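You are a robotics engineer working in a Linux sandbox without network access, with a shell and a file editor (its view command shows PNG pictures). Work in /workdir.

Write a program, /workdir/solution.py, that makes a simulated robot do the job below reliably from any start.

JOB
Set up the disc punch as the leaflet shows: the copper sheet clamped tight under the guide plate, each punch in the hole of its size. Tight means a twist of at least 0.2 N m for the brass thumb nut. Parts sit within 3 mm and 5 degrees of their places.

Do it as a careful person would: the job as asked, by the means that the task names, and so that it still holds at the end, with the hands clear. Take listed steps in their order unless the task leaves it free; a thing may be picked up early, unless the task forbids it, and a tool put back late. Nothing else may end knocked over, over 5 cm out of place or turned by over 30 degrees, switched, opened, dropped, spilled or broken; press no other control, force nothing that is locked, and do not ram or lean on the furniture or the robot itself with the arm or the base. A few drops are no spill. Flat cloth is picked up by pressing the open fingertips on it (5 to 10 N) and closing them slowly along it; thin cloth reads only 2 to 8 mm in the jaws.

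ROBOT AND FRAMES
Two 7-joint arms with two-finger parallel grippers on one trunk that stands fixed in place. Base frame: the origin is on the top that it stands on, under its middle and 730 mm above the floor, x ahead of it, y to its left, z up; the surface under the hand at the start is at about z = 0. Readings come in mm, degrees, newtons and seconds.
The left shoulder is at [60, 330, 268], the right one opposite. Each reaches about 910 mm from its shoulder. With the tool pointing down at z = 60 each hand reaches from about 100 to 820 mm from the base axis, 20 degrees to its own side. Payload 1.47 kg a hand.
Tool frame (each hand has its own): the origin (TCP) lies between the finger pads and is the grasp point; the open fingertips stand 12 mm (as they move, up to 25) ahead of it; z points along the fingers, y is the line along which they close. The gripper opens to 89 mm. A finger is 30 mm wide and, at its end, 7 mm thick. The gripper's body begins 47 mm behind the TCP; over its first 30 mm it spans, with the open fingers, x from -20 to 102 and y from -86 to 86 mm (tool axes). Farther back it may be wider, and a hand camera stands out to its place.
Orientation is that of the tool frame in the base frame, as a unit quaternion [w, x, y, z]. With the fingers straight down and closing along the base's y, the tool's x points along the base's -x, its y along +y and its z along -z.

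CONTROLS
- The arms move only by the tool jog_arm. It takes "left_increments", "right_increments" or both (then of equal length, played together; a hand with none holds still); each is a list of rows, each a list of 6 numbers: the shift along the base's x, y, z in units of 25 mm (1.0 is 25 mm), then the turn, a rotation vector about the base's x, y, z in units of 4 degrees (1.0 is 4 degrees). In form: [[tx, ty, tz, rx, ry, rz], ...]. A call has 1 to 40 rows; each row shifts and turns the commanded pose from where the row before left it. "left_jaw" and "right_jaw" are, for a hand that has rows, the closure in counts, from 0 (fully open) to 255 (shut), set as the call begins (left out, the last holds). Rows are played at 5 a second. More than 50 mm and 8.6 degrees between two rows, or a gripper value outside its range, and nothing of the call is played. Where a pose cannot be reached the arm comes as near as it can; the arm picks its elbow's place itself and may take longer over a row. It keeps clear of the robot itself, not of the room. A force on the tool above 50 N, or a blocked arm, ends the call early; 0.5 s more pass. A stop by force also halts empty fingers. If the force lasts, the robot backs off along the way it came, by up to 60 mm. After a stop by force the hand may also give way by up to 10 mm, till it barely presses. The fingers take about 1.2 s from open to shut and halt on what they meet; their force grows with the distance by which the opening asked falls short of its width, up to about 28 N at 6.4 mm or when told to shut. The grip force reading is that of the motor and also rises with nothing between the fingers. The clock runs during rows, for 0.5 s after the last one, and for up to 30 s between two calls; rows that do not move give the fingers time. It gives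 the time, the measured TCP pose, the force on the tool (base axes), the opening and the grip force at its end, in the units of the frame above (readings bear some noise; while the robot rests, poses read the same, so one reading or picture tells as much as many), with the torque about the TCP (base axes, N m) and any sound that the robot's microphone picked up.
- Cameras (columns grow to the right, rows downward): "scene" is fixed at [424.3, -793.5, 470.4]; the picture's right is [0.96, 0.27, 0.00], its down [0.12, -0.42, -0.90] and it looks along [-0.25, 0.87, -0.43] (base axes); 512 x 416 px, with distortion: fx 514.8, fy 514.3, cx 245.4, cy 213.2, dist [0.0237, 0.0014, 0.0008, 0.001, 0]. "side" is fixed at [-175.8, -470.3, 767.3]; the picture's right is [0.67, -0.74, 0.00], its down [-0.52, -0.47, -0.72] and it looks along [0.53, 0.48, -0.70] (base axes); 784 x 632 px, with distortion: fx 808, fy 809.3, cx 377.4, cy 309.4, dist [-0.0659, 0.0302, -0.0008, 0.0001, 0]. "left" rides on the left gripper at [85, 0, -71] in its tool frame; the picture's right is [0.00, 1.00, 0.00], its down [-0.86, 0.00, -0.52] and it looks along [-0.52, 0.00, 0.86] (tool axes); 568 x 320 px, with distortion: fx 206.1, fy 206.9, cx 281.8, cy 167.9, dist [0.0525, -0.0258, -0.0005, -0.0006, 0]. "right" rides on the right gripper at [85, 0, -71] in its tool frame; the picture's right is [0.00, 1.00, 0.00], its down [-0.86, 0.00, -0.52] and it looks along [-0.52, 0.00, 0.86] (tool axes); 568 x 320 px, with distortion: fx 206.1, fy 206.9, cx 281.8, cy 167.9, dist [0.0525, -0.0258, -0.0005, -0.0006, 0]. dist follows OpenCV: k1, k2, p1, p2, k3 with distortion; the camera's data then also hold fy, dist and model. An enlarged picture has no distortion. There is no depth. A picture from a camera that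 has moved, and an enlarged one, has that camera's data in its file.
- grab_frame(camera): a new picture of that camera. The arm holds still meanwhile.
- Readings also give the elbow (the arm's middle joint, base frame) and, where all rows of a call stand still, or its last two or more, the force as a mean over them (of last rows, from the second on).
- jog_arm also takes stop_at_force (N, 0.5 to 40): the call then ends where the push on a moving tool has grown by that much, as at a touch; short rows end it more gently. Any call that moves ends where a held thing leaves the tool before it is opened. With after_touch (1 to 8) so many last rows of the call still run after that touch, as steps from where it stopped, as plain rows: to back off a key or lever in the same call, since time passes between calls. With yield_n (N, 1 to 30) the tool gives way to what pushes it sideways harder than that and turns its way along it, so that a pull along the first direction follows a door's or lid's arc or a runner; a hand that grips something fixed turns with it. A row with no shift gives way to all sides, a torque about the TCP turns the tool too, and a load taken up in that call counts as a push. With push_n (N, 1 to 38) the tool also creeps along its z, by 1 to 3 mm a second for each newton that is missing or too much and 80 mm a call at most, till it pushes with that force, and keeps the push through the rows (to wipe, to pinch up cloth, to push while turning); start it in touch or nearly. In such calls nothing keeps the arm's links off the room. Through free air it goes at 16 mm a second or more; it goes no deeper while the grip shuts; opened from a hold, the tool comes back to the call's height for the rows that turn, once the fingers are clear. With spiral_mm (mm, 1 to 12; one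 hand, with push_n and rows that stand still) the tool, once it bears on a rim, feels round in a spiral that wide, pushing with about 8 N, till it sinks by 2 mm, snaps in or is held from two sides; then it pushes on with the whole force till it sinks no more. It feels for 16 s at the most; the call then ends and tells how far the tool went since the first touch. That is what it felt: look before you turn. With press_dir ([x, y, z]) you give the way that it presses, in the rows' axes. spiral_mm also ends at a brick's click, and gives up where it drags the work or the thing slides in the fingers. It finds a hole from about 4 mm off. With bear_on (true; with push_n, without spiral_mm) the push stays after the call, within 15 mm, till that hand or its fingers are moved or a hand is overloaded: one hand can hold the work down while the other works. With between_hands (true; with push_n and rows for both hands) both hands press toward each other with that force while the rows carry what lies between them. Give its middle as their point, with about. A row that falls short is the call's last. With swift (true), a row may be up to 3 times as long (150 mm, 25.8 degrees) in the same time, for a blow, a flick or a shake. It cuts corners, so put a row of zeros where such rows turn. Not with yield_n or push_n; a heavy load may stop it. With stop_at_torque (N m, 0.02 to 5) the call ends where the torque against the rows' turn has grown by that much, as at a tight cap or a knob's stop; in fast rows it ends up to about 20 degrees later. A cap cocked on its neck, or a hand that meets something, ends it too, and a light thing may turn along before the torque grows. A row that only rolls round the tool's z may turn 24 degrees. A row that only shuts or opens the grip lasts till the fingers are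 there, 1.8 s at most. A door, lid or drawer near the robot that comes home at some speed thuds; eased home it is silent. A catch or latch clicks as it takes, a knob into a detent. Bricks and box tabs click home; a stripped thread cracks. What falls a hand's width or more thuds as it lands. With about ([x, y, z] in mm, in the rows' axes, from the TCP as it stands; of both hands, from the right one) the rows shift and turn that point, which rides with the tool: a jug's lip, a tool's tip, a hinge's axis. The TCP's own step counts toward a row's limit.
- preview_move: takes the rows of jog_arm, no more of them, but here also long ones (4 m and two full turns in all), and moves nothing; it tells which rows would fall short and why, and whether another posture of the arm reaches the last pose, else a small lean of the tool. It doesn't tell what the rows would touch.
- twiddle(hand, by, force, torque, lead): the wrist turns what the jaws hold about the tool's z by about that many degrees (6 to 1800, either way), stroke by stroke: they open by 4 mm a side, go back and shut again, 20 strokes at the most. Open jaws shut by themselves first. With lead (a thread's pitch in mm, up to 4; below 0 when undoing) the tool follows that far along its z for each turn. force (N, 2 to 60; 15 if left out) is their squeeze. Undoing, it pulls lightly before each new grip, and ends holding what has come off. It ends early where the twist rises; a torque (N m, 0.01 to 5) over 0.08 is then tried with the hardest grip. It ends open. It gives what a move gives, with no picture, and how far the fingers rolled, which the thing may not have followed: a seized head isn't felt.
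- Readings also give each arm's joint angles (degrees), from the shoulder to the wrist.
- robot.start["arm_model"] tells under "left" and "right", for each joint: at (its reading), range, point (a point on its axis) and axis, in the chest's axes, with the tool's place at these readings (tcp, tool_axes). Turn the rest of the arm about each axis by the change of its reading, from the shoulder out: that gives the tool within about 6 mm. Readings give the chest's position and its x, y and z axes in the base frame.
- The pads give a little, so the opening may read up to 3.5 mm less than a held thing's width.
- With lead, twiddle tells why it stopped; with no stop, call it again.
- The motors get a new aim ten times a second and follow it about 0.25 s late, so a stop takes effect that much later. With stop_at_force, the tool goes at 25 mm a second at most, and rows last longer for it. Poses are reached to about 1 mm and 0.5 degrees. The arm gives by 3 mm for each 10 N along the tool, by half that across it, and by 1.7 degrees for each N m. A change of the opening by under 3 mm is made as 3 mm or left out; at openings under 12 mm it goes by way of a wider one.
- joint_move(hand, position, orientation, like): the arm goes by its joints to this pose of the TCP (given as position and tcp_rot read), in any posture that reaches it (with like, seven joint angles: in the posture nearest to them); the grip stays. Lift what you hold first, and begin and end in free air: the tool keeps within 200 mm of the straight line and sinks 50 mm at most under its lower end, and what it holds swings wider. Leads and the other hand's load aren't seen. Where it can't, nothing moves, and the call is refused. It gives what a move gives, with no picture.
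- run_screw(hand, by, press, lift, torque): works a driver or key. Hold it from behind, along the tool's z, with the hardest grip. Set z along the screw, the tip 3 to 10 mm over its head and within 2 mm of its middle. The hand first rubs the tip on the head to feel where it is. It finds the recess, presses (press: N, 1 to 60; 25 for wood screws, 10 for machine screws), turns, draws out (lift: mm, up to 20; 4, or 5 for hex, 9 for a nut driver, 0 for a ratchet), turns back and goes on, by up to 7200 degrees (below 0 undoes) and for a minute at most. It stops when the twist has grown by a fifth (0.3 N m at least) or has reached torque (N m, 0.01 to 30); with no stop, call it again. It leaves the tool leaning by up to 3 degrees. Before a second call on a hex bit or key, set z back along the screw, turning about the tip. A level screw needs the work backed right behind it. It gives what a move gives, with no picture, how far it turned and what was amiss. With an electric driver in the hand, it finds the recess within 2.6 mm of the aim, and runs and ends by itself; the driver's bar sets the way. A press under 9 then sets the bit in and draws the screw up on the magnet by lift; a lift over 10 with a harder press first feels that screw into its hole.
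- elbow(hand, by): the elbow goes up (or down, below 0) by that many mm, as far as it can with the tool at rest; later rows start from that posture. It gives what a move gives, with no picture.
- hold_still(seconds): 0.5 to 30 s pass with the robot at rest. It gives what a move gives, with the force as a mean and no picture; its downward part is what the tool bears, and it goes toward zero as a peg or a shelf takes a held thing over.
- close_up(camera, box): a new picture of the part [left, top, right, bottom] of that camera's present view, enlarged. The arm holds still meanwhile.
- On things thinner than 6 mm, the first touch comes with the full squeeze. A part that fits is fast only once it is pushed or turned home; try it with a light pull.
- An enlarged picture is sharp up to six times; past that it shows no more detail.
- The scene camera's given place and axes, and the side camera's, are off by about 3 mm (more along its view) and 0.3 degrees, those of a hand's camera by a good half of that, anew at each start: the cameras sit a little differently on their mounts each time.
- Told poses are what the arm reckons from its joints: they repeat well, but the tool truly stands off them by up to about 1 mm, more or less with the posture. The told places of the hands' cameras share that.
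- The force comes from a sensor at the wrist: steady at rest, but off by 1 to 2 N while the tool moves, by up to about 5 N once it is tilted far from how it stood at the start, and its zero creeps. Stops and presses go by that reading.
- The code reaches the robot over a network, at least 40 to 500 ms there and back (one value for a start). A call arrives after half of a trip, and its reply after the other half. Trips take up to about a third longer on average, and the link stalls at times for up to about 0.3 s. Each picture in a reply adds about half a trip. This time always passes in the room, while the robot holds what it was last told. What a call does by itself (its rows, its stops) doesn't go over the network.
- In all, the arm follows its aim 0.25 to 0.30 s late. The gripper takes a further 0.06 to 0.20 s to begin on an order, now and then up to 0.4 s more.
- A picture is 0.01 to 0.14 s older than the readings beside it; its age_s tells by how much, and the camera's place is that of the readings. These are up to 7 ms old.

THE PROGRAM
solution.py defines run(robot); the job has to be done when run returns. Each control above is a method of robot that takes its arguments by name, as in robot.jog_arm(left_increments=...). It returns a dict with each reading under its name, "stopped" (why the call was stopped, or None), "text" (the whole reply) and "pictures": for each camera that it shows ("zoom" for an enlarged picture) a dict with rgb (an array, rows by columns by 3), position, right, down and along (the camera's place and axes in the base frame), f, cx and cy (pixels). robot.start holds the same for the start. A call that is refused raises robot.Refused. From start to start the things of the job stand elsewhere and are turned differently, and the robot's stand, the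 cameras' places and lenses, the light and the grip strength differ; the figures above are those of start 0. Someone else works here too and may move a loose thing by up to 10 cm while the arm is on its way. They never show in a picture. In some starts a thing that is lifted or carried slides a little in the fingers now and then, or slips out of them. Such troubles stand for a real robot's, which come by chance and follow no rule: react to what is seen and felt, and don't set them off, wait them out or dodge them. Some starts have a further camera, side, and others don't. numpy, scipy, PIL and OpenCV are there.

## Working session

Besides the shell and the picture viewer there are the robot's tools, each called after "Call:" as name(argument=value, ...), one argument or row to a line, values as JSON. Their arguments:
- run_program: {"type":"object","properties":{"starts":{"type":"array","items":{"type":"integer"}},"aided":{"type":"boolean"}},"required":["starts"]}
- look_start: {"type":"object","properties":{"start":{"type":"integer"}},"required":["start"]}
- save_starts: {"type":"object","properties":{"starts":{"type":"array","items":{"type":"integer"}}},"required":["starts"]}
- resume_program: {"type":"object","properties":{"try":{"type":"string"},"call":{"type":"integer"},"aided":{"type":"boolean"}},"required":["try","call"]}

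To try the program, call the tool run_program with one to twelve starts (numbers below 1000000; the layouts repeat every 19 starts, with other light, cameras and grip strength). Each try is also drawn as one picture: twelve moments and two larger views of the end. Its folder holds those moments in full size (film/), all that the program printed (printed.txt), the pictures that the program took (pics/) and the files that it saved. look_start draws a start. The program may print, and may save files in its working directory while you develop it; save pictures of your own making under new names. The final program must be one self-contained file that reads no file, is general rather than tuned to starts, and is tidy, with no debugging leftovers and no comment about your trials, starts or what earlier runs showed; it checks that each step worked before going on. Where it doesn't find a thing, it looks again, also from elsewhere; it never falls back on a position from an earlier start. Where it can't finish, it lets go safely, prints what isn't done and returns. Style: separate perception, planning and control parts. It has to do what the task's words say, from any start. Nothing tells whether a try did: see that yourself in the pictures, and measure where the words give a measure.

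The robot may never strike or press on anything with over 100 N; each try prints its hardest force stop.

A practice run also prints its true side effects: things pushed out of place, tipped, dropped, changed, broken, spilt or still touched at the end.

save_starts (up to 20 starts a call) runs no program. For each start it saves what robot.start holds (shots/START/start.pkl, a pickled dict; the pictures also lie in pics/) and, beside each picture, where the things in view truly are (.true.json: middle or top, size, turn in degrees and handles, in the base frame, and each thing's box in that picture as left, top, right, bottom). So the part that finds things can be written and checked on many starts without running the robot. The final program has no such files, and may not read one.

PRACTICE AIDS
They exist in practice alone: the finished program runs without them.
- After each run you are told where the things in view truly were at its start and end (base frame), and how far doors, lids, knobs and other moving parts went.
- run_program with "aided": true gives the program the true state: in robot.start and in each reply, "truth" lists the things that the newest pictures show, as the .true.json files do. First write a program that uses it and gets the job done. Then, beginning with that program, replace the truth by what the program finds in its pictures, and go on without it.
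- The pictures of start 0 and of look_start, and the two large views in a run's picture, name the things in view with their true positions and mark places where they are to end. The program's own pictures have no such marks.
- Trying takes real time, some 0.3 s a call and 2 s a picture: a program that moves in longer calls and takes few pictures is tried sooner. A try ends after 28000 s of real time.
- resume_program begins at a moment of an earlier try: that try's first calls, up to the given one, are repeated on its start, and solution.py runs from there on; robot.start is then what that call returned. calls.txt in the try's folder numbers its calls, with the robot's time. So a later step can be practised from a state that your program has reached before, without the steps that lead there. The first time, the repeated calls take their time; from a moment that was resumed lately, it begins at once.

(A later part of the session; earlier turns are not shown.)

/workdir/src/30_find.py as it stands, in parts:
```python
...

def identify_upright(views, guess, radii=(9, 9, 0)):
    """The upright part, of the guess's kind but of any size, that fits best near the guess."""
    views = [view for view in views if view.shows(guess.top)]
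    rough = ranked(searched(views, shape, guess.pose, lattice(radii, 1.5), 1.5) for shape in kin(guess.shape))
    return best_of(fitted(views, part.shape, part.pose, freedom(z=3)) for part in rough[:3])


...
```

Call:
run_program(
  starts=[4,10,14,16],
  aided=true,
)

```text
start 4: the program ran to its end; ended at 3003 s after 1501 calls; force stops 0; side effects: none; picture: runs/044_start4/film.png
truly, at the start (base frame, mm): copper sheet middle [184.0, 202.0, 17.0], turned -122.0 degrees; guide plate middle [269.0, 150.0, 21.0], turned -122.0 degrees; ten millimetre punch middle [297.0, -272.0, 35.0], turned -80.0 degrees; twelve millimetre punch middle [310.0, -342.0, 35.0], turned -80.0 degrees; fourteen millimetre punch middle [304.0, -307.0, 35.0], turned -80.0 degrees; sixteen millimetre punch middle [173.0, 54.0, 30.0], turned -75.0 degrees; nineteen millimetre punch middle [400.0, -65.0, 30.0], turned -77.0 degrees; twenty-two millimetre punch middle [104.0, -28.0, 30.0], turned -32.0 degrees; twenty-five millimetre punch middle [197.0, -126.0, 30.0], turned 25.0 degrees; brass thumb nut middle [134.0, -108.0, 9.0], turned -103.0 degrees; brass thumb nut middle [377.0, 81.0, 9.0], turned -116.0 degrees; punch leaflet middle [531.0, -32.0, 133.0], turned -91.0 degrees; punch stand middle [324.0, -285.0, 10.0], turned -80.0 degrees; plate rest middle [227.0, 176.0, 8.0], turned -122.0 degrees; blue barrel bead middle [325.0, 353.0, 9.0], turned -90.0 degrees; green round bead middle [263.0, 352.0, 8.0], turned -90.0 degrees
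truly, at the end (base frame, mm): copper sheet middle [318.0, -49.0, 27.0], turned 90.0 degrees; guide plate middle [318.0, -49.0, 33.0], turned -90.0 degrees; ten millimetre punch middle [143.0, 108.0, 5.0], turned -148.0 degrees; twelve millimetre punch middle [302.0, -33.0, 57.0], turned 73.0 degrees; fourteen millimetre punch middle [302.0, -60.0, 57.0], turned -39.0 degrees; sixteen millimetre punch middle [302.0, -89.0, 57.0], turned -83.0 degrees; nineteen millimetre punch middle [329.0, -11.0, 57.0], turned 107.0 degrees; twenty-two millimetre punch middle [330.0, -46.0, 57.0], turned -98.0 degrees; twenty-five millimetre punch middle [330.0, -84.0, 57.0], turned 44.0 degrees; brass thumb nut middle [318.0, -114.0, 54.0], turned -84.0 degrees; brass thumb nut middle [318.0, 18.0, 54.0], turned -73.0 degrees; plate rest middle [226.0, 176.0, 8.0], turned -122.0 degrees; blue t-shirt middle [288.0, -548.0, 27.0], its own corners (two of the hem, then the upper outer ends) [[337.0, -493.0, 39.0], [338.0, -644.0, 6.0], [192.0, -563.0, 5.0], [320.0, -474.0, 31.0]], the middle of its top edge [333.0, -482.0, 6.0], 25% lying open; green round bead middle [263.0, 352.0, 8.0], turned -90.0 degrees; blue barrel bead middle [325.0, 353.0, 9.0], turned -90.0 degrees; silver spacer bead middle [201.0, 348.0, 5.0], turned -90.0 degrees
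[409] Setback: the thumb nut left the fingers.
[542] Setback: the thumb nut left the fingers.
[748] Setback: the 19 mm punch left the fingers.
[1424] Setback: the 10 mm punch left the fingers.
, in move
    stop = self.jog(poses, **options)
  File "solution.py", line 1342, in jog
    stop = self.read(self.robot.jog_arm(**options))
                     ~~~~~~~~~~~~~~~~~~^^^^^^^^^^^
  File "solution.py", line 1971, in g
    if _L['calls'] > _G.get('_MAX', 1500): raise RuntimeError('call cap')
                                           ^^^^^^^^^^^^^^^^^^^^^^^^^^^^^^
RuntimeError: call cap

[1501] cpu 287s

start 10: the program ran to its end; ended at 2122 s after 1004 calls; force stops 0; side effects: none; picture: runs/044_start10/film.png
truly, at the start (base frame, mm): copper sheet middle [215.0, 132.0, 17.0], turned -64.0 degrees; guide plate middle [305.0, 175.0, 21.0], turned -64.0 degrees; ten millimetre punch middle [239.0, -220.0, 35.0], turned -97.0 degrees; twelve millimetre punch middle [230.0, -292.0, 35.0], turned -97.0 degrees; fourteen millimetre punch middle [234.0, -256.0, 35.0], turned -97.0 degrees; sixteen millimetre punch middle [229.0, -16.0, 30.0], turned 153.0 degrees; nineteen millimetre punch middle [470.0, -29.0, 30.0], turned -157.0 degrees; twenty-two millimetre punch middle [343.0, -134.0, 30.0], turned -78.0 degrees; twenty-five millimetre punch middle [402.0, -328.0, 30.0], turned -135.0 degrees; brass thumb nut middle [423.0, 94.0, 9.0], turned -30.0 degrees; brass thumb nut middle [279.0, -6.0, 9.0], turned -86.0 degrees; punch leaflet middle [602.0, -73.0, 133.0], turned -92.0 degrees; plate rest middle [260.0, 154.0, 8.0], turned -64.0 degrees; punch stand middle [260.0, -241.0, 10.0], turned -97.0 degrees; blue t-shirt middle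 [388.0, -548.0, 27.0], its own corners (two of the hem, then the upper outer ends) [[437.0, -493.0, 39.0], [438.0, -644.0, 6.0], [292.0, -563.0, 5.0], [420.0, -474.0, 31.0]], the middle of its top edge [433.0, -482.0, 6.0], 25% lying open; green round bead middle [363.0, 352.0, 8.0], turned -90.0 degrees
truly, at the end (base frame, mm): copper sheet middle [418.0, -48.0, 27.0], turned -90.0 degrees; guide plate middle [418.0, -48.0, 33.0], turned -90.0 degrees; ten millimetre punch middle [402.0, -7.0, 57.0], turned -94.0 degrees; twelve millimetre punch middle [402.0, -33.0, 57.0], turned 175.0 degrees; fourteen millimetre punch middle [402.0, -60.0, 57.0], turned -16.0 degrees; sixteen millimetre punch middle [402.0, -89.0, 57.0], turned -43.0 degrees; nineteen millimetre punch middle [429.0, -10.0, 57.0], turned -58.0 degrees; twenty-two millimetre punch middle [429.0, -45.0, 57.0], turned -23.0 degrees; twenty-five millimetre punch middle [429.0, -84.0, 57.0], turned -50.0 degrees; brass thumb nut middle [418.0, 18.0, 54.0], turned 46.0 degrees; brass thumb nut middle [418.0, -114.0, 54.0], turned -38.0 degrees; purple t-shirt middle [197.0, -565.0, 24.0], its own corners (two of the hem, then the upper outer ends) [[152.0, -543.0, 5.0], [184.0, -547.0, 6.0], [135.0, -534.0, 7.0], [227.0, -619.0, 5.0]], the middle of its top edge [204.0, -496.0, 6.0], 28% lying open; shirt tray middle [290.0, -556.0, 20.0], turned -90.0 degrees; gold end ball middle [290.0, 542.0, 7.0], turned -90.0 degrees; blue t-shirt middle [388.0, -548.0, 27.0], its own corners (two of the hem, then the upper outer ends) [[437.0, -493.0, 39.0], [438.0, -644.0, 6.0], [292.0, -563.0, 5.0], [420.0, -474.0, 31.0]], the middle of its top edge [433.0, -482.0, 6.0], 25% lying open; gold end ball middle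 [294.0, 484.0, 7.0], turned -90.0 degrees
[1000] The disc punch is set up.
[1004] cpu 157s

start 14: the program ran to its end; ended at 2819 s after 1501 calls; force stops 0; side effects: none; picture: runs/044_start14/film.png
truly, at the start (base frame, mm): copper sheet middle [307.0, 224.0, 17.0], turned -101.0 degrees; guide plate middle [406.0, 206.0, 21.0], turned -101.0 degrees; ten millimetre punch middle [370.0, -251.0, 35.0], turned -87.0 degrees; twelve millimetre punch middle [374.0, -323.0, 35.0], turned -87.0 degrees; fourteen millimetre punch middle [372.0, -287.0, 35.0], turned -87.0 degrees; sixteen millimetre punch middle [516.0, -260.0, 30.0], turned -34.0 degrees; nineteen millimetre punch middle [571.0, -226.0, 30.0], turned -73.0 degrees; twenty-two millimetre punch middle [185.0, -230.0, 30.0], turned 70.0 degrees; twenty-five millimetre punch middle [283.0, -189.0, 30.0], turned 135.0 degrees; brass thumb nut middle [294.0, 46.0, 9.0], turned 150.0 degrees; brass thumb nut middle [299.0, -328.0, 9.0], turned -55.0 degrees; punch leaflet middle [572.0, 42.0, 133.0], turned -89.0 degrees; punch stand middle [395.0, -268.0, 10.0], turned -87.0 degrees; blue t-shirt middle [388.0, -548.0, 27.0], its own corners (two of the hem, then the upper outer ends) [[437.0, -493.0, 39.0], [438.0, -644.0, 6.0], [292.0, -563.0, 5.0], [420.0, -474.0, 31.0]], the middle of its top edge [433.0, -482.0, 6.0], 25% lying open; plate rest middle [357.0, 215.0, 8.0], turned -101.0 degrees; shirt tray middle [290.0, -556.0, 20.0], turned -90.0 degrees
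truly, at the end (base frame, mm): copper sheet middle [418.0, -48.0, 27.0], turned -90.0 degrees; guide plate middle [418.0, -48.0, 33.0], turned -90.0 degrees; ten millimetre punch middle [370.0, -251.0, 35.0], turned -87.0 degrees; twelve millimetre punch middle [374.0, -323.0, 35.0], turned -87.0 degrees; fourteen millimetre punch middle [372.0, -287.0, 35.0], turned -87.0 degrees; sixteen millimetre punch middle [511.0, -203.0, 8.0], turned -40.0 degrees; nineteen millimetre punch middle [430.0, -10.0, 57.0], turned 125.0 degrees; twenty-two millimetre punch middle [429.0, -46.0, 57.0], turned 112.0 degrees; twenty-five millimetre punch middle [429.0, -84.0, 57.0], turned -27.0 degrees; brass thumb nut middle [418.0, 18.0, 47.0], turned 96.0 degrees; brass thumb nut middle [418.0, -114.0, 54.0], turned -54.0 degrees; punch leaflet middle [572.0, 42.0, 133.0], turned -89.0 degrees; gold end ball middle [290.0, 542.0, 7.0], turned -90.0 degrees; gold end ball middle [294.0, 484.0, 7.0], turned -90.0 degrees; punch stand middle [395.0, -268.0, 10.0], turned -87.0 degrees; black drum bead middle [300.0, 408.0, 7.0], turned -90.0 degrees
[230] Setback: the thumb nut doesn't show in its place.
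[336] Setback: the thumb nut doesn't show in its place.
^^^^^^^
  File "solution.py", line 1440, in view
    picture = self.robot.close_up(camera=self.hand, box=box)["pictures"]["zoom"]
              ~~~~~~~~~~~~~~~~~~~^^^^^^^^^^^^^^^^^^^^^^^^^^^
  File "solution.py", line 1971, in g
    if _L['calls'] > _G.get('_MAX', 1500): raise RuntimeError('call cap')
                                           ^^^^^^^^^^^^^^^^^^^^^^^^^^^^^^
RuntimeError: call cap

[1501] cpu 300s

start 16: the program ran to its end; ended at 1358 s after 739 calls; force stops 0; side effects: none; picture: runs/044_start16/film.png
truly, at the start (base frame, mm): copper sheet middle [360.0, 147.0, 17.0], turned -94.0 degrees; guide plate middle [460.0, 141.0, 21.0], turned -94.0 degrees; ten millimetre punch middle [426.0, -315.0, 35.0], turned -81.0 degrees; twelve millimetre punch middle [437.0, -387.0, 35.0], turned -81.0 degrees; fourteen millimetre punch middle [431.0, -351.0, 35.0], turned -81.0 degrees; sixteen millimetre punch middle [403.0, 27.0, 30.0], turned 29.0 degrees; nineteen millimetre punch middle [366.0, -354.0, 30.0], turned -123.0 degrees; twenty-two millimetre punch middle [316.0, 22.0, 30.0], turned 13.0 degrees; twenty-five millimetre punch middle [183.0, -91.0, 30.0], turned -66.0 degrees; brass thumb nut middle [253.0, -165.0, 9.0], turned -140.0 degrees; brass thumb nut middle [295.0, -40.0, 9.0], turned 150.0 degrees; punch stand middle [452.0, -329.0, 10.0], turned -81.0 degrees; blue t-shirt middle [388.0, -598.0, 27.0], its own corners (two of the hem, then the upper outer ends) [[437.0, -543.0, 39.0], [438.0, -694.0, 6.0], [292.0, -613.0, 5.0], [420.0, -524.0, 31.0]], the middle of its top edge [433.0, -532.0, 6.0], 25% lying open; shirt tray middle [290.0,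 -606.0, 20.0], turned -90.0 degrees; purple t-shirt middle [197.0, -615.0, 24.0], its own corners (two of the hem, then the upper outer ends) [[152.0, -593.0, 5.0], [184.0, -597.0, 6.0], [135.0, -584.0, 7.0], [227.0, -669.0, 5.0]], the middle of its top edge [204.0, -546.0, 6.0], 28% lying open; plate rest middle [410.0, 144.0, 8.0], turned -94.0 degrees
truly, at the end (base frame, mm): copper sheet middle [418.0, -98.0, 27.0], turned -90.0 degrees; guide plate middle [418.0, -98.0, 33.0], turned -90.0 degrees; ten millimetre punch middle [402.0, -58.0, 57.0], turned -113.0 degrees; twelve millimetre punch middle [402.0, -83.0, 57.0], turned -88.0 degrees; fourteen millimetre punch middle [402.0, -110.0, 57.0], turned -33.0 degrees; sixteen millimetre punch middle [401.0, -138.0, 57.0], turned -20.0 degrees; nineteen millimetre punch middle [430.0, -60.0, 57.0], turned -13.0 degrees; twenty-two millimetre punch middle [429.0, -95.0, 57.0], turned 43.0 degrees; twenty-five millimetre punch middle [429.0, -134.0, 57.0], turned -65.0 degrees; brass thumb nut middle [418.0, -164.0, 54.0], turned 170.0 degrees; brass thumb nut middle [418.0, -32.0, 54.0], turned 148.0 degrees; purple t-shirt middle [197.0, -615.0, 24.0], its own corners (two of the hem, then the upper outer ends) [[152.0, -593.0, 5.0], [184.0, -597.0, 6.0], [135.0, -584.0, 7.0], [227.0, -669.0, 5.0]], the middle of its top edge [204.0, -546.0, 6.0], 28% lying open; shirt tray middle [290.0, -606.0, 20.0], turned -90.0 degrees; gold end ball middle [290.0, 492.0, 7.0], turned -90.0 degrees; blue t-shirt middle [388.0, -598.0, 27.0], its own corners (two of the hem, then the upper outer ends) [[437.0, -543.0, 39.0], [438.0, -694.0, 6.0], [292.0, -613.0, 5.0], [420.0, -524.0, 31.0]], the middle of its top edge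 [433.0, -532.0, 6.0], 25% lying open; gold end ball middle [294.0, 434.0, 7.0], turned -90.0 degrees
[160] Setback: the thumb nut is no longer where it was.
[735] The disc punch is set up.
[739] cpu 77s
```

```bash
cd /workdir; cat dev/tr.sh; grep -E "SABO|rear|INSTALL|identify|grip |set_down|drag|Setback|lower_into|FAILED|count_parts" runs/044_start4/trace.txt | sed -n '8,$p' | sed 's/ mm punch//; s/thumb //; s/identify/id/; s/count_parts.*missing/cp missing/; s/\] -> None.*/] None/; s/  */ /g' | cut -c1-118 | grep -v "Setback: sab"
```

```text
#!/bin/sh
# tr.sh run pattern : condensed trace
grep -E "$2" /workdir/runs/$1/trace.txt | sed 's/ ttilt0//; s/  */ /g; s/out of reach, approached as far as the arm can//; s/the arm would meet/meets/; s/\[ /[/g; s/ yaw0.0 tilt0.0//' | cut -c1-${3:-170}
[120|264] grip True right guide plate [268. 150.4 38.9] h-122 p0 w56.2 f26.7
[132|287] lower_into_seat True [317.8 -48. 49.4] h-90 p-0 off[-0.1 -0.7 -1.3]
[136|294] INSTALL nut
[148|319] id #12 [377.9 81.3 15.5] -> nut [377.6 81.4 17. ] yaw0.0 tilt0.0 q0.81 err[ 0.6 0.4 -0.5] ttilt0
[160|354] grip True right nut [376.6 81. 26.7] h-128 p0 w25.4 f26.2
[163|359] SABOTAGE nut route 3/8 [361.9 65. 104.5] h-126 p0
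[210|445] id #14 [372.5 70. 17. ] -> nut [374.2 78. 13. ] yaw-32.4 tilt91.4 q0.63 err[0.8 0.8 0.2] ttilt90
[210|445] cp missing []
[220|461] INSTALL nut
[229|475] id #18 [374.2 78. 13. ] -> nut [374.1 77.5 13. ] yaw-32.2 tilt91.2 q0.64 err[0.7 0.3 0.2] ttilt90
[244|517] grip True right nut [370.1 72.8 29.9] h-122 p-0 w25.4 f26.5
[252|532] set_down nut [359.3 111.1 13.7] yaw90.6 tilt90.2 q0.00
[265|561] id #21 [359.3 111.1 13.7] -> nut [360.5 111. 13. ] yaw0.1 tilt92.0 q0.66 err[0.6 0.5 0.3] ttilt90
[275|583] grip True left nut [360.1 105.2 29.1] h90 p-0 w25.0 f26.1
[283|598] set_down nut [359. 111.1 13.3] yaw-56.2 tilt90.1 q0.00
[292|610] id #24 [359. 111.1 13.3] -> nut [359.1 112.3 13. ] yaw-0.4 tilt91.6 q0.65 err[ 1. -0.2 0.2] ttilt90
[302|633] grip True left nut [358.8 106.8 29.5] h90 p0 w25.0 f27.0
[310|647] set_down nut [358.8 111.3 13.5] yaw132.0 tilt89.9 q0.00
[319|660] id #27 [358.8 111.3 13.5] -> nut [358.7 113. 13. ] yaw-0.9 tilt91.5 q0.64 err[0.6 0.5 0.2] ttilt90
[327|680] grip True left nut [358.2 107.9 28.1] h90 p-0 w25.0 f27.1
[335|694] set_down nut [359.2 111.6 13.5] yaw177.9 tilt90.0 q0.00
[344|707] id #30 [359.2 111.6 13.5] -> nut [359.2 113.3 13. ] yaw-0.4 tilt91.6 q0.65 err[ 1.2 -0.2 0.2] ttilt90
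[354|730] grip True left nut [359. 106.7 29.4] h90 p-0 w25.0 f26.8
[362|745] set_down nut [359.7 111. 13.2] yaw12.3 tilt90.0 q0.00
[371|757] id #33 [359.7 111. 13.2] -> nut [359.9 112.2 13. ] yaw-0.6 tilt91.8 q0.65 err[ 0.8 -0.3 0.3] ttilt90
[381|780] grip True left nut [358.9 106.9 29.6] h90 p0 w25.4 f26.9
[389|795] set_down nut [359.3 111.1 13.7] yaw-3.7 tilt90.0 q0.00
[398|808] id #36 [359.3 111.1 13.7] -> nut [359.7 113.6 13. ] yaw-0.9 tilt91.5 q0.65 err[0.6 0.1 0.2] ttilt90
[408|830] grip True left nut [359.7 108.1 29.3] h90 p-0 w25.0 f26.8
Setback: the nut left the fingers.
[459|928] id #38 [360. 107.5 7. ] -> nut [360.1 113.5 13. ] yaw-0.9 tilt91.7 q0.66 err[0.9 0. 0.2] ttilt90
[459|928] cp missing []
[469|944] INSTALL nut
[478|958] id #42 [360.1 113.5 13. ] -> nut [360.2 113.5 13. ] yaw-1.1 tilt91.6 q0.66 err[1. 0. 0.2] ttilt90
[488|981] grip True left nut [360.6 107.4 29.6] h90 p-0 w25.0 f26.4
[496|995] set_down nut [359.1 110.7 13.9] yaw24.6 tilt90.0 q0.00
[505|1008] id #45 [359.1 110.7 13.9] -> nut [359.5 113.2 13. ] yaw-0.5 tilt91.7 q0.67 err[0.5 0.7 0.2] ttilt90
[512|1027] grip True left nut [359.8 107.3 29.5] h90 p-0 w25.0 f26.2
[520|1041] set_down nut [359. 111.3 13.1] yaw71.7 tilt89.8 q0.00
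[529|1054] id #48 [359. 111.3 13.1] -> nut [359.5 112.5 13. ] yaw-1.1 tilt91.4 q0.64 err[1.3 0. 0.2] ttilt90
[539|1077] grip True left nut [359.7 107.4 28.9] h89 p0 w25.0 f27.3
Setback: the nut left the fingers.
[580|1148] cp missing []
[590|1166] INSTALL nut
[603|1194] id #53 [353.3 64.8 16.9] -> nut [353.1 64.9 20.9] yaw5.1 tilt49.8 q0.74 err[1.1 0.4 3.4] ttilt49
[615|1237] grip True right nut [351.7 63.2 37.3] h-90 p30 w25.7 f27.0
[624|1260] lower_into_seat True [317.4 29.8 75.8] h-90 p-21 off[ 0. -0.8 1. ]
[628|1266] INSTALL nut
[637|1279] id #59 [ 133.3 -107.4 15.1] -> nut [ 133.9 -107.5 17. ] yaw0.0 tilt0.0 q0.84 err[-0.1 0.5 -0.5] ttilt0
[644|1297] grip True right nut [ 133.5 -107.5 28.2] h161 p-0 w25.7 f26.9
[654|1314] lower_into_seat True [ 317.3 -114. 73.7] h180 p-0 off[0. 0.2 0.6]
[658|1320] INSTALL 25
[667|1333] id #64 [ 197.2 -125.3 58.4] -> 25 [ 197.3 -125.4 60. ] yaw0.0 tilt0.0 q0.71 err[0.3 0.6 0. ] ttilt0
[677|1353] grip True right 25 [ 195.8 -125.8 56. ] h-124 p-0 w25.0 f27.4
[687|1370] lower_into_seat True [329.7 -85.8 83.1] h-105 p0 off[ 0.5 -0.5 0.6]
[691|1376] INSTALL 22
[700|1390] id #69 [104.3 -27.6 58.4] -> 22 [103.9 -27.3 60. ] yaw0.0 tilt0.0 q0.76 err[-0.1 0.7 0. ] ttilt0
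[712|1427] grip True left 22 [104.4 -28.2 57. ] h157 p-0 w21.4 f26.5
[722|1446] lower_into_seat True [330.2 -45.5 84.4] h90 p-0 off[0. 0.2 0.7]
[726|1451] INSTALL 19
[735|1465] id #74 [400.9 -64.6 59.4] -> 19 [401.4 -64.6 60. ] yaw0.0 tilt0.0 q0.65 err[1.4 0.4 0. ] ttilt0
[745|1485] grip True left 19 [401.7 -63.9 56.1] h23 p-0 w18.7 f27.2
[746|1487] no way to the rear
Setback: the 19 left the fingers.
[796|1577] id #76 [427.5 0. 15. ] -> 19 [426.5 4.6 9.5] yaw-1.6 tilt91.9 q0.64 err[-0.1 -0.3 0.5] ttilt90
[796|1577] cp missing []
[806|1599] INSTALL 19
[815|1611] id #84 [426.5 4.6 9.5] -> 19 [426.6 4.5 9.5] yaw-1.5 tilt91.4 q0.67 err[-0. -0.5 0.2] ttilt90
[822|1633] grip True right 19 [411.2 -24.5 29. ] h180 p15 w60.1 f26.4
[830|1658] set_down 19 [159. -68.7 8.8] yaw176.2 tilt90.3 q0.00
[840|1678] id #86 [159. -68.7 8.8] -> 19 [159.4 -68. 9.9] yaw43.9 tilt89.7 q0.75 err[ 0.5 0.5 -0.3] ttilt90
[850|1711] grip True right 19 [150.7 -59.5 29.9] h134 p-35 w18.7 f27.1
[860|1733] set_down 19 [158.2 -68.8 58.7] yaw-149.9 tilt0.3 q0.00
[904|1808] id #89 [-90. 27.5 105. ] None
[913|1823] id #90 [ 320. -137.5 80. ] None
[922|1845] id #91 [ 300. -105. -10.] None
[931|1867] id #92 [ 292.5 -132.5 20. ] None
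[940|1887] id #93 [-110. 25. 85.] None
[949|1901] id #94 [ 340. -135. 105.] None
[958|1924] id #95 [-127.5 22.5 70. ] None
[967|1939] id #96 [-145. 20. 55.] None
[976|1953] id #97 [ 360. -130. 105.] None
[985|1973] id #98 [ 65. 17.5 105. ] None
[994|1988] id #99 [302.5 5. 60. ] None
[1003|2007] id #100 [342.5 -95. 105. ] None
[1012|2027] id #101 [-92.5 -10. 10. ] None
[1021|2041] id #102 [360. -95. 100.] -> 10 [338. -92.2 78.5] yaw-0.2 tilt52.1 q0.45 err[ 41.1 203.5 25.1] ttilt0
[1030|2060] id #103 [-172.5 12.5 10. ] None
[1039|2075] id #104 [315. -82.5 105. ] None
[1048|2094] id #105 [315. -7.5 105. ] None
[1057|2111] id #106 [287.5 30. 10. ] None
[1057|2111] cp missing ['14', '12 mm punch', '10 mm punch']
[1066|2130] id #108 [159.2 -69.3 58.8] -> 19 [158.8 -69.3 60. ] yaw0.0 tilt0.0 q0.72 err[ 0.8 -0.3 0. ] ttilt0
[1076|2149] grip True left 19 [158.2 -69.7 57.7] h99 p-0 w18.7 f26.1
[1083|2164] lower_into_seat True [330.2 -11.6 85.1] h105 p0 off[-0.3 -0.3 0.5]
[1087|2169] INSTALL 16
[1096|2184] id #113 [173.4 54.4 58.7] -> 16 [172.7 54. 60. ] yaw0.0 tilt0.0 q0.72 err[-0.3 0. 0. ] ttilt0
[1111|2228] grip True right 16 [172.2 53.5 65.9] h-113 p0 w16.0 f26.5
[1114|2234] SABOTAGE 16 route 11/14 [292.5 -72.7 144.5] h-160 p0
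[1161|2317] id #115 [290. -72.5 80. ] -> 16 [293.8 -71.9 97.2] yaw0.2 tilt0.0 q0.79 err[ 0.8 0.1 -0.8] ttilt0
[1161|2317] cp missing []
[1171|2338] INSTALL 16
[1180|2351] id #124 [293.8 -71.9 97.2] -> 16 [293.9 -72.1 97.3] yaw0.0 tilt0.0 q0.80 err[ 0.9 -0.1 -0.7] ttilt0
[1194|2397] grip True right 16 [285.8 -71.6 101.5] h-177 p-0 w16.0 f27.0
[1204|2414] lower_into_seat True [296.2 -92.2 90.4] h-150 p-0 off[-0. -0.5 -0.1]
[1208|2420] INSTALL 14
[1217|2435] id #129 [ 303.3 -306.4 64.3] -> 14 [ 303.6 -306.7 64.2] yaw0.0 tilt0.0 q0.80 err[-0.4 0.3 -0.8] ttilt0
[1227|2459] grip True right 14 [ 300.3 -299.4 62.4] h110 p-0 w14.0 f27.5
[1238|2480] lower_into_seat True [295.3 -55.9 84.3] h150 p-0 off[-0. 0.3 0.5]
[1242|2485] INSTALL 12
[1251|2502] id #134 [ 309.9 -341.9 64.6] -> 12 [ 309.7 -342. 63.9] yaw0.0 tilt0.0 q0.77 err[-0.3 -0. -1.1] ttilt0
[1259|2523] grip True right 12 [ 314.9 -344.1 61. ] h163 p-0 w12.1 f26.8
[1267|2544] lower_into_seat True [298.3 -29.3 83.5] h-45 p0 off[ 0.5 -0.2 0.4]
[1271|2550] INSTALL 10
[1280|2565] id #139 [ 296.9 -270.9 64.5] -> 10 [ 297. -271.2 64.3] yaw0.0 tilt0.0 q0.85 err[ 0. 0.8 -0.7] ttilt0
[1290|2586] grip True right 10 [ 290. -272.8 60.7] h-166 p-0 w10.1 f27.3
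[1293|2592] SABOTAGE 10 route 12/19 [ 323.7 -102.5 164.7] h165 p-0
[1340|2676] id #141 [ 390. -152.5 10. ] -> 10 [ 394.1 -147.5 5. ] yaw-36.3 tilt91.1 q0.72 err[0.7 0.1 0.6] ttilt90
[1340|2676] cp missing []
[1350|2697] INSTALL 10
[1359|2708] id #153 [ 394.1 -147.5 5. ] -> 10 [ 394.2 -147.2 5. ] yaw-35.9 tilt90.4 q0.71 err[0.7 0.4 0.2] ttilt90
[1370|2750] grip True right 10 [ 382.7 -161.9 25.1] h-126 p-0 w10.1 f27.0
[1378|2765] set_down 10 [ 394.7 -147.7 5. ] yaw31.4 tilt90.4 q0.00
[1387|2778] id #156 [ 394.7 -147.7 5. ] -> 10 [ 395.3 -147.5 6.1] yaw-35.7 tilt89.0 q0.71 err[0.5 0.4 0.5] ttilt90
[1397|2805] grip True right 10 [ 383.5 -162.8 26.2] h-127 p0 w10.1 f27.1
[1405|2820] set_down 10 [ 395.5 -147. 6.2] yaw-115.1 tilt89.0 q0.00
[1414|2832] id #159 [ 395.5 -147. 6.2] -> 10 [ 395.6 -147.2 5.9] yaw-36.1 tilt89.1 q0.72 err[0.7 0.8 0.5] ttilt90
[1421|2856] grip True right 10 [ 385.1 -161.6 26.6] h-127 p0 w10.1 f26.8
Setback: the 10 left the fingers.
[1470|2948] id #161 [157.5 90. 10. ] -> 10 [160.2 82.9 5. ] yaw36.8 tilt91.2 q0.56 err[-0.4 -0.8 0.7] ttilt90
[1479|2962] id #162 [ 52.5 20. 105. ] None
[1488|2979] id #163 [-42.5 50. 25. ] None
[1497|2996] id #164 [ 82.5 255. 10. ] None
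```

```bash
cd /workdir && ls && ls dev src && wc -l src/*.py && cat dev/build.sh && cat dev/_cfg.py
```

```text
__pycache__
dev
pics
runs
shots
solution.py
src
start0
v
dev:
_cfg.py
_resume.py
build.sh
col.py
ev.py
geo.py
geo2.py
harness.py
lib0.py
lint.py
list_truth.py
look1.py
mkresume.py
only_nuts.py
only_slabs.py
pr.sh
sabot.py
solution_v037.txt
sub.py
survey0.py
t_common.py
t_fall.py
t_grip.py
t_id.py
t_mount.py
t_moved.py
t_nut.py
t_plan.py
t_plan2.py
t_probe.py
t_punch.py
t_rank.py
t_rear.py
t_reid.py
t_stale.py
t_survey.py
t_x.py
tc.sh
tile.py
tr.sh
x1.py
x_a.py
x_b.py
x_ped.py
x_ramp.py
x_reach.py
x_sheet.py
x_torque.py

src:
00_head.py
10_kit.py
20_see.py
30_find.py
40_plan.py
50_arm.py
60_job.py
  108 src/00_head.py
  205 src/10_kit.py
  321 src/20_see.py
  180 src/30_find.py
  475 src/40_plan.py
  165 src/50_arm.py
  495 src/60_job.py
 1949 total
cd /workdir; cat src/*.py "$@" > solution.py; python -m py_compile solution.py && wc -l solution.py
_DROP=lambda i,rng: i>=2 and rng.random()<(0.8 if i<4 else 0.5); _SEED=2; _REAR=6; _MAX=1500
```

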